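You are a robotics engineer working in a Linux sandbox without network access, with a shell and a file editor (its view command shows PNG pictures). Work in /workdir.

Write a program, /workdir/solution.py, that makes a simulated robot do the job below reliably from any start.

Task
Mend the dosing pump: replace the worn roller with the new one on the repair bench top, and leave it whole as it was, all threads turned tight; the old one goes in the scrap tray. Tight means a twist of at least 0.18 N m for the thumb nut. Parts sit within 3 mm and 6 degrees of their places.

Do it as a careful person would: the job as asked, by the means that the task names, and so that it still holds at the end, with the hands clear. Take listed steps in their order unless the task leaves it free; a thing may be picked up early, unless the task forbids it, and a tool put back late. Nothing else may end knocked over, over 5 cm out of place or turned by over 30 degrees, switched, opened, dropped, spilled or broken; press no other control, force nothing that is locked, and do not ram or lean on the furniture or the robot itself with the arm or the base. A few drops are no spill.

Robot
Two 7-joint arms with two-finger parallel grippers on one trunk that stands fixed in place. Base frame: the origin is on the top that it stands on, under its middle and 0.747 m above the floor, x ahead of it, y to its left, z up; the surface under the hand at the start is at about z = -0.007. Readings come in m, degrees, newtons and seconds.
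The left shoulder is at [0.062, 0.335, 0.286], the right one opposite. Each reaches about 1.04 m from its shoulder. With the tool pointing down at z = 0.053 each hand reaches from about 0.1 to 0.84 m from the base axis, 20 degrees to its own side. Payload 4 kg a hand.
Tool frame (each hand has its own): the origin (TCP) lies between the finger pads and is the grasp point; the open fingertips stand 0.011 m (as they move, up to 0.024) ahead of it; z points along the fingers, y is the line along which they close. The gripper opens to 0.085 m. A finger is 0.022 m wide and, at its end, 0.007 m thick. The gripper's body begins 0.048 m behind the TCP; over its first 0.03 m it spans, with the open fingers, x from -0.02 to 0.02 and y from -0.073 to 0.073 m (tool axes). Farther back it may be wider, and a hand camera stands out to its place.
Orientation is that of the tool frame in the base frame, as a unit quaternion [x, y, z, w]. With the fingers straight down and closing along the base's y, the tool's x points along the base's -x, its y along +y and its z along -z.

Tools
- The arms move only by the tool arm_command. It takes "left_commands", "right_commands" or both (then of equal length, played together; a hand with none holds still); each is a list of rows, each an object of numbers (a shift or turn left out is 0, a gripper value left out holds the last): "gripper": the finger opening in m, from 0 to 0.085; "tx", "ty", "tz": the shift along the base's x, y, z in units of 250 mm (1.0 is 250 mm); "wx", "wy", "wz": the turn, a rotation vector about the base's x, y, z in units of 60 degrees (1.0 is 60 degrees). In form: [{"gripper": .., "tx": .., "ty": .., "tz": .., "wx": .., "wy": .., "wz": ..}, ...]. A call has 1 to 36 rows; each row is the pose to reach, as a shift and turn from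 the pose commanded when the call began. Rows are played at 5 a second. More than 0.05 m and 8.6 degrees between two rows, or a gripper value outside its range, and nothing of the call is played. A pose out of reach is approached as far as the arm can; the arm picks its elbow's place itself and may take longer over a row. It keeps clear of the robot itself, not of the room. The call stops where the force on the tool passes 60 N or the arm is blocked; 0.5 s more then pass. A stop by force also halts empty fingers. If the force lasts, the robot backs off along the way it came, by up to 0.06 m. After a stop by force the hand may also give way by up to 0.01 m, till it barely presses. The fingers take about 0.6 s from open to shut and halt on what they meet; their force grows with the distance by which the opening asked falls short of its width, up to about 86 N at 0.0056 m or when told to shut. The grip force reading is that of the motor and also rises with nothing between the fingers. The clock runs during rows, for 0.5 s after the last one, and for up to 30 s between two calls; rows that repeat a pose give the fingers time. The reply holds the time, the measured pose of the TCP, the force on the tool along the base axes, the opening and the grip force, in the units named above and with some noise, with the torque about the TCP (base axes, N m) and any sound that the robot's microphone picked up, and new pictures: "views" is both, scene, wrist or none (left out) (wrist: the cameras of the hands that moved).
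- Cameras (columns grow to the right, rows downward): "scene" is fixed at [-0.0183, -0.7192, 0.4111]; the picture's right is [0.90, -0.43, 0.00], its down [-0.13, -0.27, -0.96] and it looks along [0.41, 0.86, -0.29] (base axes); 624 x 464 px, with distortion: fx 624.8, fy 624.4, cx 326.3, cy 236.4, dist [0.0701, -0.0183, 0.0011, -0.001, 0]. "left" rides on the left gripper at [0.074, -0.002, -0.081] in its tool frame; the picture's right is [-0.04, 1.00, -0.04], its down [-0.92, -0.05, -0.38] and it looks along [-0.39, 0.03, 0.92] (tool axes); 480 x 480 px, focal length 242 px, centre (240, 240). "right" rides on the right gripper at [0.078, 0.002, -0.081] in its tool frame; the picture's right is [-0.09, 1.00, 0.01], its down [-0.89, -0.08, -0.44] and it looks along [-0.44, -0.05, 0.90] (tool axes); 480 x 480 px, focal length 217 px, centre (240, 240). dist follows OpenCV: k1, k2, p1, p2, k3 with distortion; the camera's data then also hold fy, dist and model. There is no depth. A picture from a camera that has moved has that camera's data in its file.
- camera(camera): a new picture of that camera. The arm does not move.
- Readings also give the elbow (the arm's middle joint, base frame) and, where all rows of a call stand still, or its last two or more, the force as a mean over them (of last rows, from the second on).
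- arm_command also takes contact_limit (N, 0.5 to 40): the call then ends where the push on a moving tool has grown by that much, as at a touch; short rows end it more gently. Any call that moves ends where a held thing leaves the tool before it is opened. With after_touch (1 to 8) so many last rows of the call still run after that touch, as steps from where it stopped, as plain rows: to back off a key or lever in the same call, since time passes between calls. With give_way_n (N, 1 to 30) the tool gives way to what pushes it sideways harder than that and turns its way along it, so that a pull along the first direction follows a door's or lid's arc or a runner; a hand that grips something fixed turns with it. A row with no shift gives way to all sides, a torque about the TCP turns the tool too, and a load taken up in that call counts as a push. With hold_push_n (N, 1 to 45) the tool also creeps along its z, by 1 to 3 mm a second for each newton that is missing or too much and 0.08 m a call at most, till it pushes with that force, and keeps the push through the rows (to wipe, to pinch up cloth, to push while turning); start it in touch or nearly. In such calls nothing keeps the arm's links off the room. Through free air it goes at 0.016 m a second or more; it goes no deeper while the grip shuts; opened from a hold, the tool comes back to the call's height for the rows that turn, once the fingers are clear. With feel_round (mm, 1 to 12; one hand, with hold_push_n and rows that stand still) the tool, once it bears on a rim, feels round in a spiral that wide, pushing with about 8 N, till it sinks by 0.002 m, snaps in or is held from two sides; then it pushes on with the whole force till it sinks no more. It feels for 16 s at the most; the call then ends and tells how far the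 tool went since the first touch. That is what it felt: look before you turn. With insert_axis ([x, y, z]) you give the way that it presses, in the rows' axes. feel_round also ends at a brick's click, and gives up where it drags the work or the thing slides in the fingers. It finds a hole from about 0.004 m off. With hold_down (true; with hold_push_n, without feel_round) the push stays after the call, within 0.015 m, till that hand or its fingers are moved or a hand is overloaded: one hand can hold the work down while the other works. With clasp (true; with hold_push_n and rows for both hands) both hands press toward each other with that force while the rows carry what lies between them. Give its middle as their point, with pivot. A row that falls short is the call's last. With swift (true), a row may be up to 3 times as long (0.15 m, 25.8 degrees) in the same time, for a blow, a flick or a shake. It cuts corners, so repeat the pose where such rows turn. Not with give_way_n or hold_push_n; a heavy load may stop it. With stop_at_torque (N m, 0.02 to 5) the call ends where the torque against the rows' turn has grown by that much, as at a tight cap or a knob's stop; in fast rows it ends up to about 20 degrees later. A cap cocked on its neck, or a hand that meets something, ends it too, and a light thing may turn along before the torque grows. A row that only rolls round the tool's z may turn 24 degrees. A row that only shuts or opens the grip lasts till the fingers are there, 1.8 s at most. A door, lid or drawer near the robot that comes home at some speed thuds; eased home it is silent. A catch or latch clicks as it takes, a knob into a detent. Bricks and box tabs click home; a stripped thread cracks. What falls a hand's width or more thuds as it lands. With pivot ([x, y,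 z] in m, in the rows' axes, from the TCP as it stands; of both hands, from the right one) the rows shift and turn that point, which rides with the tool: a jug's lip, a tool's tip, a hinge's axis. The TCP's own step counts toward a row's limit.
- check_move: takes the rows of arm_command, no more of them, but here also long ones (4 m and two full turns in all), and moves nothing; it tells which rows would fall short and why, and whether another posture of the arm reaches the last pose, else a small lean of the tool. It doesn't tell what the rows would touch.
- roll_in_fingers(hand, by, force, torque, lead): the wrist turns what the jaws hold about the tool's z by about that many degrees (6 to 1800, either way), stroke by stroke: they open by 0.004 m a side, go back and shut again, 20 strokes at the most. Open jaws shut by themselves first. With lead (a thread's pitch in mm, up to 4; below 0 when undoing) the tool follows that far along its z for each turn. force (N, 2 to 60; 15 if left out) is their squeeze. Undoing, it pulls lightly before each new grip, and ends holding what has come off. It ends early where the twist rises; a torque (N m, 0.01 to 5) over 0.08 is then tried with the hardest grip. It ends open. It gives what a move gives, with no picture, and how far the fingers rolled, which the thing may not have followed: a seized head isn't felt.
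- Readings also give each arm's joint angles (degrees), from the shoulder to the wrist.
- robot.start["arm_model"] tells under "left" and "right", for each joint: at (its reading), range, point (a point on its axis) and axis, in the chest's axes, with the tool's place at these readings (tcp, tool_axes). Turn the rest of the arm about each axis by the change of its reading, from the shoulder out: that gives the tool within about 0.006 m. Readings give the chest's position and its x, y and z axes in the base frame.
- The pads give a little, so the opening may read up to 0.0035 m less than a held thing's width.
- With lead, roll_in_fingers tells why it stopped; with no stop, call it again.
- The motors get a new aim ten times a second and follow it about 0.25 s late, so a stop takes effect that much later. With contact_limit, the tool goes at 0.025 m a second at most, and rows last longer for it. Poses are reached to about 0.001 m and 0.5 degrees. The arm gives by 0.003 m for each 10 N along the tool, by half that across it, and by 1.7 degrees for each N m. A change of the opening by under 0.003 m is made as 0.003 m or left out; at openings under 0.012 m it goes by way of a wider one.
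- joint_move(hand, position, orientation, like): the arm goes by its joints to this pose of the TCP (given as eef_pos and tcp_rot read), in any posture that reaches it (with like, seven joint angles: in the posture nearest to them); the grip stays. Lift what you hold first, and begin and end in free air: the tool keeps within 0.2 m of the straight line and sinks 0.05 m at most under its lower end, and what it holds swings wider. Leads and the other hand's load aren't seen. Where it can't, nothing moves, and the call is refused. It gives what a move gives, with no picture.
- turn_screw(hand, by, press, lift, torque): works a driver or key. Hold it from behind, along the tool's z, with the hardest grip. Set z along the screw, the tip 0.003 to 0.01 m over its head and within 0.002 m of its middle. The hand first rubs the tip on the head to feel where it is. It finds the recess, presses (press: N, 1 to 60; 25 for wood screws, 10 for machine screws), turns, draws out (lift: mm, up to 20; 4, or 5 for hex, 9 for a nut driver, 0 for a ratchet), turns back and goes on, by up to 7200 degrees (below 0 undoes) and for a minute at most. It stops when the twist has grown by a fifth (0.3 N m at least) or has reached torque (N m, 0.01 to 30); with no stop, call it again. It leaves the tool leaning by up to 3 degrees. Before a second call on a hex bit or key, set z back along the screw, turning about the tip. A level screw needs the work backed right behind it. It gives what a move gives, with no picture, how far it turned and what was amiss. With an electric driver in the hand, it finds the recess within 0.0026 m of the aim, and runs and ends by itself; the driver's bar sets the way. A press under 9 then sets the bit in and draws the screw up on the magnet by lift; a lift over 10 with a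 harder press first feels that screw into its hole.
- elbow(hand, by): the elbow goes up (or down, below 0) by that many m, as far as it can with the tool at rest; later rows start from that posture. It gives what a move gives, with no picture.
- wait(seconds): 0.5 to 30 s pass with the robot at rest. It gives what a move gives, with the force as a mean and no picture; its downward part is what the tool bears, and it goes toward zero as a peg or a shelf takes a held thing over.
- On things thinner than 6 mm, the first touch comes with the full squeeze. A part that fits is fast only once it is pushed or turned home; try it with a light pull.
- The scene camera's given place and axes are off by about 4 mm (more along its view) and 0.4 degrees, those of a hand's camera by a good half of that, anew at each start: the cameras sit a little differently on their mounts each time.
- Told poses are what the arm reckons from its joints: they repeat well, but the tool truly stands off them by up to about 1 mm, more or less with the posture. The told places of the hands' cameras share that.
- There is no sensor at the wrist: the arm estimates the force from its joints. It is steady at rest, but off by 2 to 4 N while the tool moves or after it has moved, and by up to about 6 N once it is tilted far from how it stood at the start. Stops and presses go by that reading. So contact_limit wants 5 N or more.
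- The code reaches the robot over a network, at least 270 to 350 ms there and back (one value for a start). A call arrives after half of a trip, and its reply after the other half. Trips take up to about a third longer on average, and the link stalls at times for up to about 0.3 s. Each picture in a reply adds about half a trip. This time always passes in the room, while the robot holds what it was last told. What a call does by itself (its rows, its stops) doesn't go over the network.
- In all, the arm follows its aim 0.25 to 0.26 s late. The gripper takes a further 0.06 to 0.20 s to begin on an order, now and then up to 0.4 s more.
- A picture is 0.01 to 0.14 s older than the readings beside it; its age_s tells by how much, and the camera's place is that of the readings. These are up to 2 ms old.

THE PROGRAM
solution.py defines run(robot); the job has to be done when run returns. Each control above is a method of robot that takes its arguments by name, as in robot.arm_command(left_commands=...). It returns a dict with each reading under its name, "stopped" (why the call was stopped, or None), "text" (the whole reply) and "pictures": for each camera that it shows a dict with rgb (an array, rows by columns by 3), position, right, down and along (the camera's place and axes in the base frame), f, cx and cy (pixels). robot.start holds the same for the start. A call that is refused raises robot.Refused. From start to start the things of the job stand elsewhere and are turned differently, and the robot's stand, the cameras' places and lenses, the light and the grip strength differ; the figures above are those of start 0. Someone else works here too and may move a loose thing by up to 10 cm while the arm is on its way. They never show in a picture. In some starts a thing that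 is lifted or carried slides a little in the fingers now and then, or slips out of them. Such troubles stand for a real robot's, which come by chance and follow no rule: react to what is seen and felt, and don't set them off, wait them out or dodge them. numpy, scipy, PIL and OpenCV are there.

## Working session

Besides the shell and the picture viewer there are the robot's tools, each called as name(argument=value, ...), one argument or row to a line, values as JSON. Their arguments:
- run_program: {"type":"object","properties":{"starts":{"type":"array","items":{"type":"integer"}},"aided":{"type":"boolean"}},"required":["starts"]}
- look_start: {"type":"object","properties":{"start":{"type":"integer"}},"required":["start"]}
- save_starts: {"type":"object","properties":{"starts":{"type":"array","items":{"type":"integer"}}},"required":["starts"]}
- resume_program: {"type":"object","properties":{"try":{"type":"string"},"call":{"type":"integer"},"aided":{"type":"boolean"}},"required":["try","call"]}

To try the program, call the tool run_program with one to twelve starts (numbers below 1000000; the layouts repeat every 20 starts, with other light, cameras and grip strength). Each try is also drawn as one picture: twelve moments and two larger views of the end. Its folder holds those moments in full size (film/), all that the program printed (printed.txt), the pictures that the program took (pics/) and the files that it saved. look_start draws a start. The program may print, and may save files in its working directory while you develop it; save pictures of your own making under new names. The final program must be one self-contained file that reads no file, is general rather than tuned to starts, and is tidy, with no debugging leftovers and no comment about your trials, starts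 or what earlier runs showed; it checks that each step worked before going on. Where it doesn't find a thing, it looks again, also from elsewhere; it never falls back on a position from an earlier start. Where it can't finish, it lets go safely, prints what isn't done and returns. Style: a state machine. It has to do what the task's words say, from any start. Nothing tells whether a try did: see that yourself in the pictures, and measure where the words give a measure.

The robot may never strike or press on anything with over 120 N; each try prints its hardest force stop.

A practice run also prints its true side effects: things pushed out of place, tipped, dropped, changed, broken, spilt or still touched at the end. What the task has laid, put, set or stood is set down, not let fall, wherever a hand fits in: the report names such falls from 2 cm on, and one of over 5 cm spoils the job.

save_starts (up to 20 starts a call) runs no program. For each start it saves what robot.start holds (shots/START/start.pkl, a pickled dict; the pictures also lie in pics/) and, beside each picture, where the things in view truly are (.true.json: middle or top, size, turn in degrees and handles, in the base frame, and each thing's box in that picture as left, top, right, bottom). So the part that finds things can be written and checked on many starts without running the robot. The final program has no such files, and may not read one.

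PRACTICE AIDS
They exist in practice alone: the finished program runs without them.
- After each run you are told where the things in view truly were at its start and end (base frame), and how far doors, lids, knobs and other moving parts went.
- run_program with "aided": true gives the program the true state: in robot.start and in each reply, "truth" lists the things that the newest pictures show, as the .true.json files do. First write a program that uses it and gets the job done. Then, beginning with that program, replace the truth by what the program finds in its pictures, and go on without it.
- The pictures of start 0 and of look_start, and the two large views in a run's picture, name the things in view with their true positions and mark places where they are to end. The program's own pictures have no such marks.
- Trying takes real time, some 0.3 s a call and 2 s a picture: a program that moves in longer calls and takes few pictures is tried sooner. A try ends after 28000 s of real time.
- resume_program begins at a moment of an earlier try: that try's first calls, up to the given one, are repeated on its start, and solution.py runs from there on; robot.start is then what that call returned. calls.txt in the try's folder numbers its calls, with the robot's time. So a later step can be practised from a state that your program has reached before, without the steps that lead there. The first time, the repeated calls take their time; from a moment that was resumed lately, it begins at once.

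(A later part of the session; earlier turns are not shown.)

```bash
cd /workdir && cat src/d_find.py src/e_arm.py
```

```text
# ----------------------------------------------------------------------------------------------------------------------
# Finding things
# ----------------------------------------------------------------------------------------------------------------------

WORK_AREA = np.array([0.45, 0.0, 0.0])


def ring(radius, count):
    return radius * np.array([unit(angle) for angle in np.arange(count) * 360 / count])


def peak(points, score):
    return points[np.unravel_index(np.argmax(score), score.shape)]


def spot_pump(views, centre, radius, step):
    """The foot of the pump, as the place where the views agree best on its green deck."""
    places = grid(centre, radius, step)
    deck = places[..., None, :] + DECK[0].high * UP
    inside = mean_seen(views, "green", deck + ring(0.063, 16), doubt=0.7)
    outside = mean_seen(views, "green", deck + ring(0.088, 16), doubt=0.7)
    return peak(places, (inside ** 2).mean(axis=-1) - 0.7 * outside.mean(axis=-1))


def spot_pump_yaw(views, pump):
    """The turn of the pump, from the two pale tube ends that stand out over its deck."""
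    def score(yaw):
        pose = Pose(pump.pos, turn(yaw), pump.scale)
        ends = np.array([[(x, tube.a[1], tube.low) for x in (0.072, 0.076, 0.08)] for tube in TUBE_ENDS])
        left, middle, right = (mean_seen(views, "warm shade", pose(ends + (0, y, 0))) for y in (0.009, 0, -0.009))
        return (middle - np.maximum(left, right)).mean(axis=1).min()

    return max(np.arange(-180.0, 180.0, 2.0), key=score)


def spot_tray(views, centre, radius):
    """The middle of the red tray, or None."""
    step = 0.005
    places = grid(centre, radius, step)
    red = mean_seen(views, "red", places + 0.02 * UP, doubt=0.3) > 0.5
    red = ndimage.binary_opening(ndimage.binary_fill_holes(red), iterations=3)
    labels, count = ndimage.label(red)
    areas = np.bincount(labels.ravel())[1:] * step ** 2
    if not count or areas.max() < 0.004:
        return None
    return places[labels == 1 + np.argmin(np.abs(areas - 0.012))].mean(axis=0)


def blob_score(views, kind, scale, middles):
    """From 0 to 1, how well a part of this kind stands out from its surroundings at each of these places."""
    total, count = 0.0, 0.5
    for view in views:
        pixels = view.project(middles)[..., None, :]
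        size = scale * view.focal[0] / np.linalg.norm(middles - view.position, axis=-1)[..., None, None]
        inner = view.sample(kind.shade, pixels + size * ring(kind.core, 8)[:, :2])
        outer = view.sample(kind.shade, pixels + size * ring(kind.halo, 12)[:, :2])
        fall = np.sort(inner, axis=-1)[..., :4].mean(axis=-1) - np.sort(outer, axis=-1)[..., -3]
        shown = view.shows(pixels[..., 0, :])
        total, count = total + shown * np.maximum(fall, 0) / (np.abs(fall) + kind.contrast), count + shown
    return total / count


def centred(kind, scale, middle, rot):
    """The pose of a part with its middle at this point."""
    return Pose(middle - scale * rot.apply(kind.middle), rot, scale)


def lowest(kind, pose):
    return pose(kind.corners)[:, 2].min()


def fit_part(views, kind, guess, height_doubt=0.0005, tilt_doubt=0.01):
    """The pose of a part near this guess, and the share of its outline that was seen."""
    def scene(values):
        rot = Rot.from_rotvec(values[3:], degrees=True) * guess.rot
        return [(centred(kind, guess.scale, values[:3], rot), kind.solids, kind.shade)], None

    spread = (0.005, 0.005, height_doubt, tilt_doubt, tilt_doubt, 10.0 if kind.lobes or 1 < guess.tilt < 179 else 0.01)
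    values, (support,) = fit_outlines(views, scene, (*guess(kind.middle), 0, 0, 0), spread, (6, 3, 2), kind.contrast)
    return scene(values)[0][0][0], support


def lobe_yaw(views, kind, pose):
    """The turn at which the part's lobes show most clearly."""
    def strength(yaw):
        turned = Pose(pose.pos, turn(yaw), pose.scale)
        return outline_strength(views, turned, kind.lobes, kind.shade, [(turned, kind.solids[:1])])

    return max(range(-60, 60, 2), key=strength)


def bench_mask(view, pump):
    """The smooth regions of a picture that join up with the bench top round the pump and have its hue."""
    smooth = np.log(cv2.GaussianBlur(view.rgb, (0, 0), 1.0) + 20)
    slope = np.hypot(*np.gradient(smooth, axis=(0, 1))).max(axis=-1)
    labels, _ = ndimage.label(ndimage.binary_erosion((slope < 0.03) & (view.map("open") > 0)))
    seeds = view.project(pump + np.vstack([ring(0.13, 200), ring(0.16, 100)]))
    hits = ndimage.map_coordinates(labels, seeds[:, ::-1].T, order=0)
    votes = np.bincount(hits[hits > 0], minlength=1)
    warmth = smooth[..., 0] - smooth[..., 2]
    bench = np.isin(labels, np.flatnonzero(votes > max(0.2 * votes.max(), 10)))
    return (bench & (warmth < np.median(warmth[labels == np.argmax(votes)]) + 0.2)).astype(np.float32)


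class Room:
    """Where the bench is bare and how much air there is over it.

    What hides the bench, but for the pump and the tray, is taken to rise steeply away from the pump.
    """

    STEP = 0.01
    TALLEST = 0.29

    def __init__(self, views, pump, tray=None):
        self.cells = grid(at_height(WORK_AREA, pump[2]), 0.65, self.STEP)
        for view in views:
            view.maps["bench"] = bench_mask(view, pump)
        bare = mean_seen(views, "bench", self.cells) > 0.2
        self.bare = ndimage.distance_transform_edt(bare) * self.STEP
        hidden = ~bare & (span(self.cells, pump) > 0.125) & (tray is None or span(self.cells, tray) > 0.095)
        hidden = ndimage.binary_opening(hidden, iterations=2).astype(float)
        inward = (pump - self.cells) / (span(self.cells, pump)[..., None] + 1e-9)
        behind = [self._look_up(hidden, self.cells + k * self.STEP * inward) > 0.5 for k in range(16)]
        heights = np.minimum(1.9 * self.STEP * np.cumprod(behind, axis=0).sum(axis=0), self.TALLEST)
        self.air = ndimage.distance_transform_edt(np.arange(0, 0.5, self.STEP) >= heights[..., None]) * self.STEP

    def _look_up(self, table, points):
        index = (points - self.cells[0, 0])[..., :table.ndim] / self.STEP
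        return ndimage.map_coordinates(table, np.moveaxis(index, -1, 0), order=1, mode="nearest")

    def avoid(self, place):
        self.bare = np.minimum(self.bare, span(self.cells, place))

    def bare_radius(self, points):
        return self._look_up(self.bare, points)

    def by_bench(self, points):
        return self._look_up(ndimage.maximum_filter(self.bare, 7), points) > 0.01

    def air_radius(self, points):
        return self._look_up(self.air, points)


# ----------------------------------------------------------------------------------------------------------------------
# The arms
# ----------------------------------------------------------------------------------------------------------------------

OUT_OF_REACH = "out of reach"
WIDE_OPEN = 0.085
PITCH_RANGE = (-35, 55)
WRIST = (0.0, 0.0, -0.31)
TRUNK = [Solid(0.07, -0.02, 0.1), Solid(0.035, 0.0, 1.0)] + [Solid(0.055, -0.02, 0.3, (0.062, side * 0.335))
                                                             for side in (1, -1)]


class Setback(Exception):
    """A step did not work out; it may be tried again."""


def hand_spheres(opening):
    """The gripper, its camera and the wrist as spheres (x, y, z, radius) in the tool frame."""
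    half, tip = opening / 2, fingertip(opening)
    spheres = [(x, half + 0.0035, tip - back, 0.004) for x in (-0.007, 0.007) for back in (0.004, 0.014)]
    spheres += [(0, half + 0.006, tip - 0.03, 0.011), (0, half + 0.015, tip - 0.052, 0.018), (0, 0.015, -0.065, 0.022),
                (0, 0.032 + half / 2, -0.065, 0.022), (0, 0.02, -0.105, 0.04), (0.085, 0.02, -0.105, 0.03)]
    return np.array([(x, side * y, z, radius) for x, y, z, radius in spheres for side in (1, -1)]
                    + [(0, 0, z, 0.05) for z in (-0.17, -0.24, -0.31)])


def line(start, goal, step=0.045):
    """Poses from one to another, in steps that fit a row."""
    shift, turning = goal.pos - start.pos, (goal.rot * start.rot.inv()).as_rotvec()
    count = int(max(np.linalg.norm(shift) / step, np.degrees(np.linalg.norm(turning)) / 7.8)) + 1
    return [Pose(start.pos + share * shift, Rot.from_rotvec(share * turning) * start.rot)
            for share in np.arange(1, count + 1) / count]


class Arm:
    """One arm. Its tool is the pose that it reads; its aim is the pose that it was last told, from which rows count."""

    def __init__(self, robot, hand):
        self.robot, self.hand = robot, hand
        self.side = 1 if hand == "left" else -1
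        self.shoulder = np.array([0.062, 0.335 * self.side, 0.286])
        self.mount = np.zeros(6)
        self.heard = ""
        self._read(robot.start)
        self._reset_aim()

    def _read(self, reply):
        self.tool = Pose(reply[self.hand + "_eef_pos"], Rot.from_quat(reply[self.hand + "_tcp_rot"]))
        self.opening, self.joints = reply[self.hand + "_gripper_width"], reply[self.hand + "_joint angles"]
        self.push, self.torque = reply[self.hand + "_force"][2], reply[self.hand + "_torque"][2]
        text = reply.get("text", "")
        self.stopped = reply.get("stopped") or (OUT_OF_REACH if OUT_OF_REACH in text else "")
        self.heard += "".join(row for row in text.splitlines() if "heard" in row)

    def _reset_aim(self):
        self.aim, self.samples = self.tool, 1

    def _refine_aim(self):
        """In free air the tool scatters round the aim, so the mean of its readings tells the aim."""
        shift, turning = self.tool.pos - self.aim.pos, (self.tool.rot * self.aim.rot.inv()).as_rotvec()
        self.samples = min(self.samples + 1, 8)
        if np.linalg.norm(shift) > 0.003 or np.linalg.norm(turning) > 0.03:
            self.samples = 1
        self.aim = Pose(self.aim.pos + shift / self.samples, Rot.from_rotvec(turning / self.samples) * self.aim.rot)

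    def outward(self, point):
        return bearing(point - self.shoulder)

    def overreach(self, tool):
        """By how much the wrist would be too near the shoulder or too far from it."""
        wrist = tool(WRIST)
        stretch = np.linalg.norm(wrist - self.shoulder)
        return max(stretch - 0.71, 0.28 - stretch, 0.2 - span(wrist, self.shoulder), 0.0)

    def play(self, poses, openings=None, **options):
        """Go through these poses, each with its opening or None. Tells whether all of them were played."""
        rows = list(zip(poses, openings or [None] * len(poses)))
        for first in range(0, len(rows), 36):
            commands = []
            for pose, opening in rows[first:first + 36]:
                shift, turning = pose.pos - self.aim.pos, (pose.rot * self.aim.rot.inv()).as_rotvec(degrees=True)
                command = dict(zip(("tx", "ty", "tz", "wx", "wy", "wz"), np.r_[shift / 0.25, turning / 60].tolist()))
                commands.append(command if opening is None else {**command, "gripper": float(opening)})
            self._read(self.robot.arm_command(**{self.hand + "_commands": commands}, **options))
            if self.stopped or "hold_push_n" in options:
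                self._reset_aim()
                return False
            self.aim = pose
        return True

    def move(self, poses, openings=None):
        """Go through these poses in free air."""
        if not self.play(poses, openings):
            raise Setback("the %s arm stopped on its way: %s" % (self.hand, self.stopped))
        self._refine_aim()

    def grip(self, opening):
        self.play([self.aim], [opening])

    def feel(self, height, step=0.02, limit=6):
        """Go straight up or down to this height unless the tool meets something. Tells whether it did."""
        start, samples = self.aim, self.samples
        if self.play(line(start, start.at(height), step), contact_limit=limit):
            return False
        if "the row's line" in self.stopped:
            self.aim, self.samples = start.at(self.tool.pos[2]), samples
        return True

    def touch(self, height, beyond=0.005):
        """Go down to a touch that is expected at this height. Tells how far over it the touch came, or None."""
        early = self.aim.pos[2] > height + 0.008 and self.feel(height + 0.006)
        return self.tool.pos[2] - height if early or self.feel(height - beyond, step=0.0012) else None

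    def wound_up(self):
        """Whether the upper arm or the forearm is rolled far over although the tool points down."""
        return abs(tool_pitch(self.tool)) < 2 and max(abs(self.joints[2]), abs(self.joints[4])) > 80

    def adopt(self, tool):
        """Go by the joints to this pose with the fingers down, in the posture with the elbow straight up."""
        upper, fore = 0.421, 0.314
        across, rise = span(tool.pos, self.shoulder), tool(WRIST)[2] - self.shoulder[2]
        stretch = np.hypot(across, rise)
        elbow = np.arccos((stretch ** 2 - upper ** 2 - fore ** 2) / (2 * upper * fore))
        lift = np.arctan2(across, rise) - np.arcsin(fore * np.sin(elbow) / stretch)
        lift, elbow, outward = np.degrees(lift), np.degrees(elbow), self.outward(tool.pos)
        like = [-self.side * outward, lift, 0, elbow, 0, 180 - lift - elbow, -self.side * wrap(tool.yaw - outward)]
        self._read(self.robot.joint_move(hand=self.hand, position=tool.pos.tolist(), like=np.array(like).tolist(),
                                         orientation=tool.rot.as_quat().tolist()))
        self._reset_aim()

    def roll(self, **options):
        self._read(self.robot.roll_in_fingers(hand=self.hand, **options))
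        self._reset_aim()

    def view(self):
        picture = self.robot.camera(camera=self.hand)["pictures"][self.hand]
        return View(picture, self.mount, self.tool, self.opening)
```

```bash
cd /workdir && cat src/f_bench.py
```

```text
# ----------------------------------------------------------------------------------------------------------------------
# The workplace: where things are, and how the working arm gets about between them and looks at them
# ----------------------------------------------------------------------------------------------------------------------

SURVEY_HEIGHT = 0.38
NEAR, FAR = 0.115, 0.27


class Place(Enum):
    PUMP = "on the pump"
    LOOSE = "loose on its pin"
    BENCH = "upright on the bench"
    TRAY = "in the scrap tray"
    ASTRAY = "astray"


class Part:
    """A part, with its seat in the pump's frame. Its pose is where it was last known to be while off the pump."""

    def __init__(self, kind, seat, place=Place.PUMP):
        self.kind, self.seat, self.place = kind, seat, place
        self.pose = None
        self.slack = 0.0

    @property
    def mounted(self):
        return self.place in (Place.PUMP, Place.LOOSE)

    def seated(self, pump):
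        return pump * Pose(self.seat + self.slack * UP)

    def seen_at(self, pose):
        """Note this pose. Of the three turns that look alike with lobes, the nearest to the last one counts."""
        if self.kind.lobes:
            change = pose.yaw - self.pose.yaw
            pose = Pose(pose.pos, pose.rot * turn(wrap(change, 120) - change), pose.scale)
        self.pose = pose


class Workplace:
    def __init__(self):
        self.arm = self.room = self.pump = self.tray = None
        self.nuts = [Part(NUT, stud + 0.079 * UP) for stud in STUDS]
        self.cover, self.cap, self.plate = Part(COVER, 0.074 * UP), Part(CAP, 0.108 * UP), Part(PLATE, 0.091 * UP)
        self.worn, self.new = Part(WORN, PINS[0] + 0.065 * UP), Part(ROLLER, None, Place.ASTRAY)
        self.sound = [Part(ROLLER, pin + 0.065 * UP) for pin in PINS[1:]]
        self.parts = self.nuts + [self.cover, self.cap, self.plate, self.worn, self.new] + self.sound
        self.carried = self.held = None
        self.overview = []

    # Getting about

    def standing(self, but=None):
        """The parts that are not in the hand, as far as their poses are known."""
        return [(part, part.seated(self.pump) if part.mounted else part.pose) for part in self.parts
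                if part not in (but, self.carried) and (part.mounted or part.pose is not None)]

    def clearance(self, points, pump_solids, but=None):
        """The distance from each point to the nearest thing that stands on the bench."""
        things = [(self.pump, pump_solids), (Pose((0, 0, 0)), TRUNK), (Pose(self.tray), [TRAY_BULK])]
        things += [(pose, part.kind.solids) for part, pose in self.standing(but)]
        distance = self.room.air_radius(points)
        for pose, solids in things:
            local = pose.inverse()(points)
            distance = np.min([distance] + [pose.scale * solid.distance(local) for solid in solids], axis=0)
        return distance

    def awkwardness(self, tools, opening, but=None):
        """What speaks against each of these poses of the tool: reach, lack of room, lean and twist of the wrist."""
        spheres = hand_spheres(opening)
        gaps = self.clearance(np.array([tool(spheres[:, :3]) for tool in tools]), PUMP_BODY, but) - spheres[:, 3]
        twist = np.abs([wrap(tool.yaw - self.arm.outward(tool.pos)) for tool in tools])
        lean = np.abs([tool_pitch(tool) for tool in tools])
        reach = np.array([self.arm.overreach(tool) for tool in tools])
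        cramp = (np.maximum(0.002 + 0.3 * spheres[:, 3] - gaps, 0) / (0.2 * spheres[:, 3])).sum(axis=1)
        return ((reach / 0.004) ** 2 + (reach / 0.012) ** 6 + cramp + (lean > 1) + lean / 30
                + twist / 300 + np.maximum(twist - 85, 0) / 40 + np.maximum(twist - 135, 0))

    def stances(self, point, anchor, twists=range(-120, 121, 15), pitches=(-30, -20, -10, 0, 10, 20, 30, 40)):
        outward = self.arm.outward(point)
        return [tool_at(point, anchor, outward + twist, pitch) for twist in twists for pitch in pitches]

    def rest_pose(self):
        outward = self.arm.outward(self.pump.pos)
        return Pose(at_height(self.arm.shoulder + 0.42 * unit(outward), SURVEY_HEIGHT), tool_rot(outward))

    def travel(self, goal, opening=None):
        """Go to this pose. An arm that winds itself up on the way is set straight up in the air and goes again."""
        arm = self.arm
        try:
            arm.move(*self.route(goal, opening))
            if not arm.wound_up():
                return
        except Setback:
            if arm.stopped != OUT_OF_REACH:
                raise
        arm.play(line(arm.aim, arm.aim.at(SURVEY_HEIGHT)))
        arm.adopt(self.rest_pose())
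        arm.move(*self.route(goal, opening))

    def swing(self, start, goal):
        """Poses on an arc round the shoulder, without heights. A steep lean is made and undone with no twist."""
        arm = self.arm
        ends = [(wrap(tool.yaw - arm.outward(tool.pos)), tool_pitch(tool)) for tool in (start, goal)]
        leaving, arriving = ([end] + [(0, end[1]), (0, 0)] * (end[1] > 25) for end in ends)
        knots = np.array(leaving + arriving[::-1])
        turned = np.r_[0, np.cumsum(np.linalg.norm(np.diff(knots, axis=0), axis=1) + 1e-6)]
        count = int(max(span(start.pos, goal.pos) / 0.03, turned[-1] / 7.5)) + 2
        twists, pitches = (np.interp(np.linspace(0, turned[-1], count), turned, angles) for angles in knots.T)
        reaches = np.linspace(span(start.pos, arm.shoulder), span(goal.pos, arm.shoulder), count)
        outwards = np.linspace(arm.outward(start.pos), arm.outward(goal.pos), count)
        return [Pose(arm.shoulder + reach * unit(outward), tool_rot(outward + twist, pitch))
                for reach, outward, twist, pitch in zip(reaches, outwards, twists, pitches)]

    def route(self, goal, opening):
        """Poses and openings on the way to this pose, no higher than need be. Where it is cramped they end over it."""
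        start = self.arm.aim
        way = self.swing(start, goal)
        least = self.least_heights(way, max(self.arm.opening, opening or 0))
        last = max(goal.pos[2], least[-1])
        least = ndimage.maximum_filter1d(least, 3)
        heights = np.minimum(np.maximum.accumulate(np.r_[start.pos[2], least])[1:],
                             np.maximum.accumulate(np.r_[last, least[::-1]])[:0:-1])
        index = np.arange(len(way))
        heights = np.max([heights - 0.03 * np.abs(index - k) for k in index], axis=1)
        corners = [start] + [pose.at(height) for pose, height in zip(way, heights)] + [goal.at(last)]
        poses = [pose for a, b in zip(corners, corners[1:]) for pose in line(a, b)]
        return poses, [None] * (len(poses) - 2) + [opening] * 2

    def least_heights(self, tools, opening):
        """For each of these poses, the height of the TCP from which on the hand and its load are clear of things."""
        if self.room is None:
            return np.full(len(tools), Room.TALLEST + 0.04)
        spheres = hand_spheres(opening)
        if self.carried:
            corners = self.held(self.carried.kind.corners[::7])
            spheres = np.vstack([spheres, np.c_[corners, np.full(len(corners), 0.003)]])
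        levels = self.pump.pos[2] + np.arange(0.04, SURVEY_HEIGHT, 0.008)
        points = np.array([tool.at(0)(spheres[:, :3]) for tool in tools])[:, None] + levels[:, None, None] * UP
        gaps = np.minimum(self.clearance(points, PUMP_BULK), points[..., 2] - self.pump.pos[2] - 0.01) - spheres[:, 3]
        wrists = np.array([tool.at(0)(WRIST) for tool in tools])[:, None] + levels[:, None] * UP
        folded = np.linalg.norm(wrists - self.arm.shoulder, axis=-1) < 0.255
        return np.where((gaps.min(axis=-1) < 0.01) | folded, levels + 0.008, levels[0]).max(axis=1)

    def free_spots(self, part, count):
        """Places on the bare bench where this part can wait, the best first."""
        cells = at_height((0, 0), self.pump.pos[2]) + self.room.cells.reshape(-1, 3) * (1, 1, 0)
        radius, reach = part.kind.radius * self.pump.scale, span(cells, self.arm.shoulder)
        lacks = [radius + 0.045 - self.room.bare_radius(cells), 0.13 - self.room.air_radius(cells + 0.12 * UP),
                 0.17 + radius - span(cells, self.pump.pos), 0.11 + radius - span(cells, self.tray),
                 0.22 - span(cells, (0, 0)), 0.37 - reach, reach - 0.62]
        lacks += [0.04 + radius + other.kind.radius - span(cells, pose.pos) for other, pose in self.standing(part)]
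        cost = span(cells, self.pump.pos) + 0.3 * np.abs(reach - 0.5) + 20 * np.maximum(lacks, 0).sum(axis=0)
        spots = []
        for _ in range(count):
            spots.append(cells[np.argmin(cost)])
            cost[span(cells, spots[-1]) < 0.035] = np.inf
        return spots

    # Looking

    def look(self, point, distance=NEAR, twist=0, pitch=0):
        """Take a picture of this point, with the wrist twisted and the tool pitched about as asked."""
        twists, pitches = range(twist - 90, twist + 91, 15), range(-20, 51, 10)
        tools = self.stances(point, (0.045, 0, distance), twists, pitches)
        astray = [abs(t - twist) / 30 + abs(p - pitch) / 4 for t in twists for p in pitches]
        awkward = (self.awkwardness(tools, WIDE_OPEN) if self.room
                   else np.array([600 * self.arm.overreach(tool) for tool in tools]))
        self.travel(tools[np.argmin(awkward + astray)], WIDE_OPEN)
        return self.arm.view()

    def look_at_pump(self, distance=NEAR, twist=0, pitch=0):
        return self.look(self.pump(0.075 * UP), distance, twist, pitch)

    def pump_outlines(self, pump, slacks):
        """The pump as its pose is told by: the nuts that are on it, the ends of the tube and the deck."""
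        nuts = [(pump * Pose(nut.seat + slack * UP), NUT.solids, NUT.shade if nut.place is Place.PUMP else None)
                for nut, slack in zip(self.nuts, slacks) if nut.mounted]
        cover = [(self.cover.seated(pump), COVER.solids, None)] * self.cover.mounted
        return nuts + cover + [(pump, FITTINGS, None), (pump, TUBE_ENDS, "warm shade"), (pump, DECK, "green shade")]

    def measure_pump(self, views, top=None):
        """Fit the pump's pose and scale, how far its nuts stand off their seats, and the camera's mount."""
        def unpack(values):
            return Pose(values[:3] - values[4] * PUMP_HEIGHT * UP, turn(values[3]), values[4]), values[5:8]

        guess = np.r_[self.pump(PUMP_HEIGHT * UP), self.pump.yaw, self.pump.scale, [nut.slack for nut in self.nuts],
                      self.arm.mount]
        spread = [0.01, 0.01, 0.01, 5, 0.05] + [0.001] * 3 + [0.002, 0.002, 0.005] + [0.004] * 3
        if top is not None:
            guess[2], spread[2] = top, 0.0001
        values, support = fit_outlines(views, lambda trial: (self.pump_outlines(*unpack(trial)), trial[8:]),
                                       guess, spread, (8, 6, 4, 2, 2))
        if min(support[-2:]) < 0.7:
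            raise Setback("the pump's outline is not where it was expected")
        self.pump, slacks = unpack(values)
        self.arm.mount[:] = values[8:]
        for nut, slack in zip(self.nuts, slacks):
            nut.slack = slack

    def spot_pump(self, views, radius):
        bench = self.pump.pos[2]
        foot = spot_pump(views, spot_pump(views, self.pump.pos, radius, 0.01), 0.02, 0.002)
        rough = Pose(at_height(foot, bench), None, self.pump.scale)
        self.pump = rough.turned(spot_pump_yaw(views, rough))

    def see_pump(self):
        """Find the pump anew, as it may have shifted, and return the picture."""
        def place(values):
            return Pose(at_height(values, self.pump.pos[2]), turn(values[2]), self.pump.scale)

        slacks = [nut.slack for nut in self.nuts]
        for twist in (0, 45, -45):
            view = self.look_at_pump(twist=twist)
            values, support = fit_outlines([view], lambda trial: (self.pump_outlines(place(trial), slacks), None),
                                           (*self.pump.pos[:2], self.pump.yaw), (0.01, 0.01, 5), (12, 8, 4, 2, 2))
            if min(support[-2:]) > 0.7:
                self.pump = place(values)
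                return view
            self.spot_pump([self.look_at_pump(FAR, side) for side in (-60, 60)], 0.2)
        raise Setback("the pump is not to be seen")

    def see_tray(self):
        self.tray = at_height(self.tray, self.pump.pos[2])
        views = []
        for distance, twist in ((0.17, 0), (FAR, -60), (FAR, 60)):
            views.append(self.look(self.tray, distance, twist))
            found = spot_tray(views, self.tray, 0.2)
            if found is not None:
                self.tray = found
                return views[-1]
        raise Setback("the scrap tray is not to be seen")

    def unclaimed(self, part, middles):
        """Whether no other part of the same kind is known to be at each of these places."""
        others = [pose(part.kind.middle) for other, pose in self.standing(part) if other.kind is part.kind]
        return np.all([np.linalg.norm(middles - other, axis=-1) > 0.016 for other in others], axis=0)

    def candidates(self, part, views, centre, radius):
        """Where the views show something like the middle of this part, the likeliest first."""
        kind, pump = part.kind, self.pump
        bench = grid(at_height(centre, pump.pos[2]), radius, 0.004).reshape(-1, 3)
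        on_pump = span(bench, pump.pos) < DECK[0].radius * pump.scale
        middles = np.vstack([bench[~on_pump] + z * UP for z in np.arange(0.01, kind.middle[2] + 0.006, 0.012)]
                            + [bench[on_pump] + z * pump.scale * UP for z in np.arange(0.072, 0.13, 0.01)])
        score = blob_score(views, kind, pump.scale, middles) * self.unclaimed(part, middles)
        score *= np.where(self.room.by_bench(middles), 1.0, 0.6) / (1 + span(middles, centre))
        found = []
        while len(found) < 12 and score.max() > 0.1:
            found.append(middles[np.argmax(score)])
            score *= span(middles, found[-1]) > 0.02
        return found

    def make_out(self, part, views, middle):
        """The pose of a part that lies any way up with its middle near this point, or None if there is none."""
        kind, pump = part.kind, self.pump
        on_pump = middle[2] > pump.pos[2] + 0.05
        leaning = min(span(middle, pump.pos) - 0.115, span(middle, self.tray) - 0.075) < kind.radius
        if kind.lobes:
            ways = [(yaw, 0) for yaw in range(0, 120, 15)]
        else:
            ways = [(0, 0)] + [(yaw, kind.lying_tilt) for yaw in range(0, 360, 30)] + [(0, 180)] * (kind is NUT)
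        guesses = [centred(kind, pump.scale, middle, Rot.from_euler("ZY", way, degrees=True)) for way in ways]
        fits = []
        for guess in guesses:
            if not on_pump:
                pose, support = fit_part(views, kind, guess.raised(pump.pos[2] - lowest(kind, guess)))
                fits.append((pose, support + 0.05 + 0.03 * (pose.tilt < 1)))
            if leaning:
                fits.append(fit_part(views, kind, guess, 0.008, 15.0))
        pose, support = max(fits, key=lambda fit: fit[1] * self.unclaimed(part, fit[0](kind.middle)))
        return pose if support > 0.6 else None

    def examine(self, part, place):
        """Look closely from three sides for a part at about this place. Tells whether it is there."""
        views = [self.look(place, NEAR, twist, pitch) for twist, pitch in ((-70, 20), (0, 0), (70, 20))]
        for middle in self.candidates(part, views, place, 0.04)[:2]:
            pose = self.make_out(part, views, middle)
            if pose is not None:
                part.seen_at(pose)
                return True
        return False

    def stands(self, part):
        """Look whether the part stands upright on the bench where it is thought to."""
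        guess = Pose(at_height(part.pose.pos, self.pump.pos[2]), turn(part.pose.yaw), self.pump.scale)
        views = [self.look(guess.pos + 0.02 * UP)]
        if part.kind.lobes:
            guess = Pose(guess.pos, turn(lobe_yaw(views, part.kind, fit_part(views, part.kind, guess)[0])), guess.scale)
        pose, support = fit_part(views, part.kind, guess)
        if support < 0.6 or span(pose.pos, guess.pos) > 0.004:
            return False
        part.seen_at(pose)
        return True

    def find(self, part):
        """Find a part that is astray: first round where it was last, then all over the bench."""
        last = self.pump.pos if part.pose is None else at_height(part.pose.pos, self.pump.pos[2])
        views, tried = self.overview if part.pose is None else [], []
        round_pump = [self.pump.pos + 0.25 * unit(self.arm.outward(self.pump.pos) + angle) for angle in (90, 0, -90)]
        for point in [None] * bool(views) + [last, self.pump.pos] + round_pump:
            if point is not None:
                views = [self.look(point + 0.05 * UP, FAR, twist, 10) for twist in (80, 0, -80)]
            fresh = [place for place in self.candidates(part, views, last, 0.55)
                     if all(span(place, other) > 0.015 for other in tried)]
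            for place in fresh[:2]:
                tried.append(place)
                if self.examine(part, place):
                    return
        raise Setback("the %s is not to be seen" % part.kind.name)
```

```bash
cd /workdir && cat src/g_job.py
```

```text
# ----------------------------------------------------------------------------------------------------------------------
# The job
# ----------------------------------------------------------------------------------------------------------------------

SWING = 84
TIGHT = 0.26
SEAT_TOLERANCE = 0.003
TRIES_PER_STEP = 8


class State(Enum):
    SURVEY = auto()
    MEASURE = auto()
    NEXT_STEP = auto()
    GRIP_ON_PUMP = auto()
    UNSCREW = auto()
    DRAW_OFF = auto()
    SEEK = auto()
    PICK_UP = auto()
    SET_DOWN = auto()
    SCRAP = auto()
    FIT = auto()
    SCREW_ON = auto()
    TIGHTEN = auto()
    INSPECT = auto()
    WITHDRAW = auto()
    END = auto()


class Job(Workplace):
    """The state machine. Each state has a method of its name, which returns the next state or raises a Setback."""

    def __init__(self, robot):
        super().__init__()
        self.robot = robot
        self.arms = [Arm(robot, "left"), Arm(robot, "right")]
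        taken_off = self.nuts + [self.cover, self.cap, self.plate]
        self.steps = ([(part, Place.BENCH) for part in [self.new] + taken_off] + [(self.worn, Place.TRAY)]
                      + [(part, Place.PUMP) for part in [self.new] + taken_off[::-1]])
        self.part = self.goal = None
        self.tries = self.inspections = 0

    def run(self):
        state = State.SURVEY
        while state is not State.END:
            try:
                state = getattr(self, state.name.lower())()
            except (Setback, self.robot.Refused) as trouble:
                print("%s: %s" % (state.name, trouble))
                state = self.recover(state)
        undone = ["the %s is not %s" % (part.kind.name, goal.value) for part, goal in self.steps]
        print("Not done: " + "; ".join(undone) if undone else "The pump is mended and the worn roller is scrapped.")

    def recover(self, state):
        """The state to go on with after a setback in this one."""
        self.tries += 1
        if state is State.WITHDRAW:
            return State.END
        if self.carried and not self.holds():
            self.carried.pose, self.carried = (self.arm.tool * self.held).at(self.pump.pos[2]), None
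        if self.tries > TRIES_PER_STEP:
            return State.WITHDRAW
        if state in (State.SURVEY, State.MEASURE):
            return State.SURVEY
        return State.SET_DOWN if self.carried else State.NEXT_STEP

    # Gripping

    @property
    def width(self):
        return self.part.kind.width * self.pump.scale

    def holds(self):
        return abs(self.arm.opening - self.width) < 0.003

    def squeeze(self):
        self.arm.grip(0.0 if self.part.kind is CAP else self.width - 0.006)
        if not self.holds():
            self.let_go()
            raise Setback("the fingers did not get the %s" % self.part.kind.name)

    def let_go(self):
        self.carried = None
        self.arm.grip(min(max(self.arm.opening, self.width) + 0.012, WIDE_OPEN))
        self.arm.move(line(self.arm.aim, self.arm.aim.raised(0.025), 0.01))

    def straddle(self, tool):
        """Bring the open fingers down round the part."""
        self.travel(tool.raised(0.025), self.width + 0.014)
        if self.arm.feel(tool.pos[2], limit=8) and self.arm.tool.pos[2] > tool.pos[2] + 0.004:
            raise Setback("the fingers met something beside the %s" % self.part.kind.name)

    def feel_top(self, top):
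        """Touch a top that is expected within 0.008 of this point with the shut fingers, and return its height."""
        tool = tool_at(top + 0.004 * UP, (0, 0, fingertip(0)), self.arm.outward(top))
        self.travel(tool.raised(0.012), 0.0)
        over = self.arm.touch(tool.pos[2], beyond=0.016)
        self.arm.move(line(self.arm.aim, tool.raised(0.02)))
        if over is None:
            raise Setback("nothing was felt where a top was seen")
        return top[2] + 0.004 + over

    def pump_heading(self, point, yaw):
        """The heading for a grip on the pump. Only along the rotor's rim is there room beside a roller."""
        outward = self.arm.outward(point)
        if self.part.kind in (ROLLER, WORN):
            return outward + wrap(bearing(point - self.pump.pos) - outward, 180)
        if yaw is None:
            return outward
        return yaw if abs(wrap(yaw - outward)) < 110 else outward + wrap(yaw - outward, 120)

    def grip_pose(self, slack=0.0, twist=0.0):
        """The tool's pose for holding the part on the pump, so far over its seat."""
        point = self.pump(self.part.seat + (self.part.kind.hold + slack) * UP)
        return tool_at(point, (0, 0, fingertip(self.width)), self.pump_heading(point, None) + twist)

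    def turn_nut(self, slack, strokes):
        """Spin the nut up its thread with a light grip, or down it for strokes below 0. Returns its new slack."""
        way = np.sign(strokes)
        twists = way * np.linspace(-SWING, SWING, 8)
        poses, openings = [], []
        for _ in range(abs(strokes)):
            after = np.clip(slack + way * THREAD_LEAD * 2 * SWING / 360, 0, THREAD_LENGTH)
            turning = after if way > 0 else after - 0.0008
            poses += [self.grip_pose(slack, twists[0])] + [self.grip_pose(turning, twist) for twist in twists[1:]]
            poses += poses[-1:] * 2 + [self.grip_pose(after, twist) for twist in (*twists[-2::-1], twists[0])]
            openings += [self.width - 0.003] * 9 + [self.width + 0.008] * 9
            slack = after
        if not self.arm.play(poses, openings):
            raise Setback("turning the thumb nut was stopped: " + self.arm.stopped)
        return slack

    def carry_on(self, pose):
        """Note that the part, at this pose, is in the hand."""
        self.carried, self.held = self.part, self.arm.aim.inverse() * pose
        self.part.place, self.part.pose = Place.ASTRAY, pose

    def delivery(self):
        """The state that takes the part in the hand toward its goal."""
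        if not self.holds():
            raise Setback("the %s slipped out of the fingers" % self.part.kind.name)
        if self.goal is Place.TRAY:
            return State.SCRAP
        return State.FIT if self.goal is Place.PUMP and self.held.tilt > 178 else State.SET_DOWN

    # States

    def survey(self):
        """Look over the bench from both sides, find the pump, and choose the arm that has more room to work in."""
        self.room, self.overview = None, []
        for arm in self.arms:
            arm.move(line(arm.aim, arm.aim.at(max(arm.aim.pos[2], SURVEY_HEIGHT))))
        ahead = WORK_AREA[0] - 0.03 + 0.1 * np.sin(2 * self.tries)
        for arm in sorted(self.arms, key=lambda arm: arm.side * arm.tool.pos[1]):
            arm.adopt(Pose((ahead, 0.3 * arm.side, SURVEY_HEIGHT), tool_rot(90 * arm.side)))
        for arm in self.arms:
            poses = line(arm.aim, Pose((ahead, 0.25 * arm.side, SURVEY_HEIGHT), tool_rot(90 * arm.side, -10)))
            arm.move(poses, [WIDE_OPEN] * len(poses))
            self.overview.append(arm.view())
        foot = spot_pump(self.overview, WORK_AREA, 0.4, 0.01)
        room = Room(self.overview, foot)

        def merit(arm):
            own_side = span(room.cells, (0.8 * foot[0], (foot[1] + 2 * arm.shoulder[1]) / 3)) < 0.2
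            return (room.bare[own_side] > 0).mean() - 1.5 * abs(span(foot, arm.shoulder) - 0.33)

        idle, self.arm = sorted(self.arms, key=merit)
        idle.move(line(idle.aim, Pose((0.2, 0.65 * idle.side, 0.4), tool_rot(150 * idle.side))))
        self.pump = Pose(foot)
        return State.MEASURE

    def measure(self):
        """Measure the pump by sight and touch, find the scrap tray, and map the bench."""
        arm = self.arm
        far = [self.look_at_pump(FAR, twist * arm.side, 10) for twist in (115, 40, -40, -115)]
        self.spot_pump(far, 0.1)
        self.measure_pump(far)
        self.overview += far
        self.tray = spot_tray(self.overview, at_height(WORK_AREA, self.pump.pos[2]), 0.6)
        if self.tray is None:
            raise Setback("the scrap tray is not to be seen")
        self.room = Room([view for view in self.overview if view.mount is arm.mount], self.pump.pos, self.tray)
        near = [self.look_at_pump(NEAR, twist * arm.side, pitch)
                for twist, pitch in ((-85, 0), (-30, 20), (85, 0), (0, 0))]
        self.measure_pump(far + near)
        self.measure_pump(far + near, self.feel_top(self.pump(PUMP_HEIGHT * UP)))
        touched = self.pump
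        self.see_pump()
        if span(touched.pos, self.pump.pos) > 0.005:
            raise Setback("the pump was moved while it was measured")
        self.tries = 0
        return State.NEXT_STEP

    def next_step(self):
        if self.steps and self.steps[0][0].place is self.steps[0][1]:
            self.steps.pop(0)
            self.tries = 0
        if not self.steps:
            return State.INSPECT
        self.part, self.goal = self.steps[0]
        if self.goal is Place.TRAY:
            self.see_tray()
        return State.GRIP_ON_PUMP if self.part.mounted else State.SEEK

    def grip_on_pump(self):
        part = self.part
        view = self.see_pump()
        if part is self.worn:
            tops = np.array(PINS)[:, None] + ring(0.007, 12) + 0.09 * UP
            wear = np.median(mean_seen([view], WORN.shade, self.pump(tops)), axis=1)
            if wear.max() - np.median(wear) < 12:
                raise Setback("no roller looks worn")
            for roller, index in zip(self.sound + [self.worn], np.argsort(wear)):
                roller.seat = at_height(PINS[index], roller.seat[2])
            self.new.seat = self.worn.seat
        if part.kind is NUT:
            self.straddle(self.grip_pose(part.slack, -SWING))
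            return State.UNSCREW
        self.straddle(self.grip_pose())
        self.squeeze()
        return State.DRAW_OFF

    def unscrew(self):
        """Ease the nut loose, then spin it until it follows a light pull."""
        arm, nut = self.arm, self.part
        start = arm.aim
        self.squeeze()
        nut.place = Place.LOOSE
        arm.play([start.turned(angle) for angle in range(3, 16, 3)])
        for strokes in (16, 2, 2, 2, 4):
            arm.grip(self.width + 0.008)
            arm.move(line(arm.aim, self.grip_pose(nut.slack, -SWING)))
            nut.slack = self.turn_nut(nut.slack, strokes)
            self.squeeze()
            height = arm.tool.pos[2]
            arm.play([arm.aim.raised(0.004)])
            if arm.tool.pos[2] > height + 0.0025:
                nut.slack += 0.004 / self.pump.scale
                return State.DRAW_OFF
            arm.play([arm.aim.raised(-0.004)])
        self.let_go()
        raise Setback("the thumb nut does not come off")

    def draw_off(self):
        """Draw the gripped part straight up off its pin. Only the cap takes a pull."""
        arm, part = self.arm, self.part
        start = arm.aim
        self.carry_on(part.seated(self.pump))
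        clear = start.pos[2] + part.kind.entry * self.pump.scale + 0.01
        caught = arm.feel(start.pos[2] + 0.008, 0.002, 40 if part is self.cap else 15)
        caught = caught or arm.feel(clear, 0.003, 40 if part is self.cap else 15)
        if self.holds() and (caught or arm.push < -12):
            arm.play(line(arm.aim, start, 0.003))
            part.place = Place.LOOSE if part.kind is NUT else Place.PUMP
            part.slack = min(part.slack, THREAD_LENGTH)
            self.let_go()
            raise Setback("the %s does not come off" % part.kind.name)
        part.slack = 0.0
        return self.delivery()

    def seek(self):
        """Make sure where a part is that is off the pump."""
        part, pump = self.part, self.pump
        if part.place is Place.BENCH and self.stands(part):
            return State.PICK_UP
        part.place = Place.ASTRAY
        self.find(part)
        foot, upright = pump.inverse()(part.pose.pos), part.pose.tilt < 10
        if upright and part.seat is not None and span(foot, part.seat) < 0.003 and foot[2] < part.seat[2] + 0.003:
            part.place = Place.LOOSE
        elif part.pose.tilt < 1 and foot[2] < 0.002 and span(foot, (0, 0)) > 0.09 + part.kind.radius:
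            part.place = Place.BENCH
        return State.NEXT_STEP if part.place in (Place.LOOSE, self.goal) else State.PICK_UP

    def pick_up(self):
        """Take the part from where it was seen, if it has fallen over in such a way that it can be stood up."""
        arm, part, kind, pose = self.arm, self.part, self.part.kind, self.part.pose
        tools, costs = [], []
        for way in [pose] + [centred(kind, pose.scale, pose(kind.middle), pose.rot * FLIP)] * (kind is ROLLER):
            for tool in self.grips(way):
                tools.append((tool, way))
                costs.append(0 if kind is WORN else self.righting(tool.inverse() * way)[1] / 8)
        costs += self.awkwardness([tool for tool, _ in tools], self.width + 0.014, part)
        tool, pose = tools[np.argmin(costs + self.tries * np.random.default_rng(self.tries).random(len(tools)))]
        self.straddle(tool)
        self.squeeze()
        self.carry_on(pose)
        arm.move(line(arm.aim, arm.aim.raised(0.02), 0.008))
        return self.delivery()

    def grips(self, pose):
        """The tool's poses for gripping the part at this pose, with the fingertips just clear of the ground."""
        kind = self.part.kind
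        point = pose((kind.hold + kind.height) / 2 * UP)
        tip = fingertip(self.width)
        anchor = (0, 0, tip - pose.scale * (kind.height - kind.hold) / 2)
        if 10 < pose.tilt < 170:
            twists = wrap(bearing(pose.axis) - self.arm.outward(point) + np.array([0, 180]))
            tools = self.stances(point, anchor, twists, range(PITCH_RANGE[0], PITCH_RANGE[1] + 1, 5))
        else:
            tools = self.stances(point, anchor, pitches=(*PITCH_RANGE, -20, -10, 0, 10, 20, 30, 40))
        corners = [(x, 0, tip) for x in (-0.011, 0.011)]
        return [tool.raised(max(lowest(kind, pose) + 0.0015 - tool(corners)[:, 2].min(), 0)) for tool in tools]

    @staticmethod
    def righting(held):
        """The tool's pitch that brings a part held like this nearest to upright, and the tilt that is left."""
        wanted = np.degrees(np.arctan2(held.axis[0], -held.axis[2]))
        pitch = min((np.clip(wanted, *PITCH_RANGE), *PITCH_RANGE), key=lambda pitch: abs(wrap(wanted - pitch)))
        return pitch, abs(wrap(wanted - pitch))

    def lowering(self, place, pitches):
        """The tool's poses in which the part in the hand just rests on the ground at this place."""
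        kind = self.part.kind
        tools = self.stances(place, self.held(kind.middle), range(-90, 91, 15), pitches)
        return [tool.raised(place[2] - lowest(kind, tool * self.held)) for tool in tools]

    def lay(self, tools, costs=0.0):
        """Set the part down by touch, with the tool in the best of these poses, and let go of it."""
        tool = tools[np.argmin(self.awkwardness(tools, self.width + 0.012) + costs)]
        self.travel(tool.raised(0.015))
        self.delivery()
        over = self.arm.touch(tool.pos[2], beyond=0.012)
        if over is None or over > 0.008:
            self.room.avoid(tool.pos)
            raise Setback("the %s found no ground where it was to be set down" % self.part.kind.name)
        self.part.pose = tool * self.held
        self.let_go()

    def set_down(self):
        """Stand the part on a free spot. If one turn of the wrist can't right it, lay it ready for a second one."""
        part = self.part
        pitch, tilt = self.righting(self.held)
        spots = self.free_spots(part, 1 if abs(pitch) < 5 else 20)
        if tilt > 15:
            again = [tool for spot in spots for tool in self.lowering(spot, [sum(PITCH_RANGE) - pitch])]
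            pitch -= np.sign(pitch) * max(part.kind.lying_tilt - tilt, 0)
            self.lay([tool for spot in spots for tool in self.lowering(spot, [pitch])],
                     self.awkwardness(again, self.width + 0.014))
            raise Setback("the %s takes another grip to be stood up" % part.kind.name)
        self.lay([tool for spot in spots for tool in self.lowering(spot, [pitch])])
        if not self.stands(part):
            raise Setback("the %s does not stand where it was set down" % part.kind.name)
        part.place = Place.BENCH
        return State.NEXT_STEP

    def scrap(self):
        self.lay(self.lowering(self.tray + TRAY_FLOOR * UP, range(-20, 41, 5)))
        view = self.see_tray()
        found = self.candidates(self.worn, [view], self.tray, 0.1)
        if not found or span(found[0], self.tray) > 0.055:
            raise Setback("the worn roller is not seen in the scrap tray")
        self.worn.place = Place.TRAY
        return State.NEXT_STEP

    def fit(self):
        """Lower the part onto its pin, feeling for the way in, and let go only when it is down on its seat."""
        arm, part, kind = self.arm, self.part, self.part.kind
        part.slack = THREAD_LENGTH if kind is NUT else 0.0
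        seat = part.seated(self.pump)
        yaw = arm.aim.yaw + seat.yaw - (arm.aim * self.held).yaw if kind.lobes else None
        home = tool_at(seat.pos, self.held.pos, self.pump_heading(seat.pos, yaw))
        above = home.raised(kind.entry * seat.scale + 0.005)
        self.travel(above)
        self.delivery()
        arm.heard = ""
        seated = not arm.feel(above.pos[2]) and self.work_in(home) and (kind is not CAP or self.press_home())
        if not seated or not self.holds():
            arm.feel(above.pos[2] + 0.01, limit=30)
            raise Setback("the %s does not go onto its seat" % kind.name)
        self.let_go()
        part.place, part.pose = Place.LOOSE if kind is NUT else Place.PUMP, seat
        if not self.looks_seated(part, self.see_pump()):
            part.place = Place.ASTRAY
            raise Setback("the %s is not seen on its seat" % kind.name)
        return State.SCREW_ON if kind is NUT else State.NEXT_STEP

    def work_in(self, home):
        """Lower the part, and wherever it catches try the next remedy. Tells whether it came to rest at its seat."""
        arm = self.arm

        def wiggle():
            pressed = arm.aim.raised(-0.0015)
            arm.play([Pose(pressed.pos + offset, pressed.rot) for offset in (*ring(0.0006, 5), *ring(0.0011, 8), 0)])

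        def twist():
            pressed, most = arm.aim.raised(-0.0015), 0.2 / span(self.part.kind.lobes[0].a, (0, 0))
            arm.play([pressed.turned(most * np.sin(phase)) for phase in np.linspace(0, 2 * np.pi, 36)],
                     stop_at_torque=0.25)

        def feel_round():
            arm.play([arm.aim] * 5, hold_push_n=10, feel_round=3)

        for remedy in [wiggle, feel_round] + [twist] * bool(self.part.kind.lobes) + [None]:
            touched = arm.feel(home.pos[2] - 0.007, 0.0015)
            if arm.tool.pos[2] < home.pos[2] + SEAT_TOLERANCE or not remedy or not self.holds():
                return touched and arm.tool.pos[2] < home.pos[2] + SEAT_TOLERANCE
            remedy()

    def press_home(self):
        """Press the cap on harder and harder, through the give of the arm, until it snaps. Tells whether it did."""
        arm = self.arm
        while "snap" not in arm.heard and arm.push < 47 and arm.aim.pos[2] > arm.tool.pos[2] - 0.04 and self.holds():
            if not arm.play(line(arm.aim, arm.aim.raised(-min(0.005, (53 - arm.push) / 3300)), 0.002)):
                break
        arm.play(line(arm.aim, arm.aim.at(arm.tool.pos[2]), 0.006))
        return "snap" in arm.heard

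    def looks_seated(self, part, view):
        seat = part.seated(self.pump)
        pose, support = fit_part([view], part.kind, seat)
        return part is self.cover or support > 0.45 and span(pose.pos, seat.pos) < SEAT_TOLERANCE

    def screw_on(self):
        """Spin the nut down all but its last turn, then roll it in the fingers until the twist rises."""
        arm, nut = self.arm, self.part
        top = nut.seated(self.pump)(NUT_TOP * UP)
        nut.slack += (self.feel_top(top) - top[2]) / self.pump.scale
        self.straddle(self.grip_pose(nut.slack, SWING))
        turns = min(nut.slack, THREAD_LENGTH) / THREAD_LEAD - 1
        nut.slack = self.turn_nut(nut.slack, -max(round(turns * 180 / SWING), 0))
        for _ in range(5):
            arm.move(line(arm.aim, self.grip_pose(nut.slack, SWING)))
            arm.roll(by=900, lead=1000 * THREAD_LEAD, torque=0.25)
            if "twist" in arm.stopped:
                return State.TIGHTEN
            nut.slack = max(nut.slack - 2.5 * THREAD_LEAD, 0.0)
        self.let_go()
        raise Setback("the thumb nut does not come down on its seat")

    def tighten(self):
        """Wind the wrist up against the nut, more each time. The twist is what falls away as the fingers open."""
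        arm, nut = self.arm, self.part
        for angle in (1.5, 2, 3, 4, 6, 9, 12, 20):
            arm.move(line(arm.aim, self.grip_pose()))
            self.squeeze()
            arm.play([arm.aim.turned(-angle * share) for share in (0.25, 0.5, 0.75, 1, 1, 1, 1)])
            wound = arm.torque
            arm.play([arm.aim] * 3, [self.width + 0.008] * 3)
            if wound - arm.torque > TIGHT:
                nut.place, nut.slack = Place.PUMP, 0.0
                break
        self.let_go()
        self.see_pump()
        if nut.place is not Place.PUMP:
            raise Setback("the thumb nut does not come tight")
        return State.NEXT_STEP

    def inspect(self):
        """Check from all round that every nut is down on the cover."""
        views = [self.look_at_pump(NEAR, twist, pitch) for twist, pitch in ((-85, 20), (0, 20), (85, 20))]
        self.measure_pump(views, self.pump(PUMP_HEIGHT * UP)[2])
        for nut in self.nuts:
            if nut.slack > SEAT_TOLERANCE:
                nut.place = Place.LOOSE
                self.steps.append((nut, Place.PUMP))
        self.inspections += 1
        return State.NEXT_STEP if self.steps and self.inspections < 3 else State.WITHDRAW

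    def withdraw(self):
        """Set down what the hand still holds, and take it clear of the work."""
        if self.carried:
            self.lay(self.lowering(self.free_spots(self.part, 1)[0], [tool_pitch(self.arm.aim)]))
        if self.room:
            self.travel(self.rest_pose(), WIDE_OPEN)
        return State.END


def run(robot):
    Job(robot).run()
```

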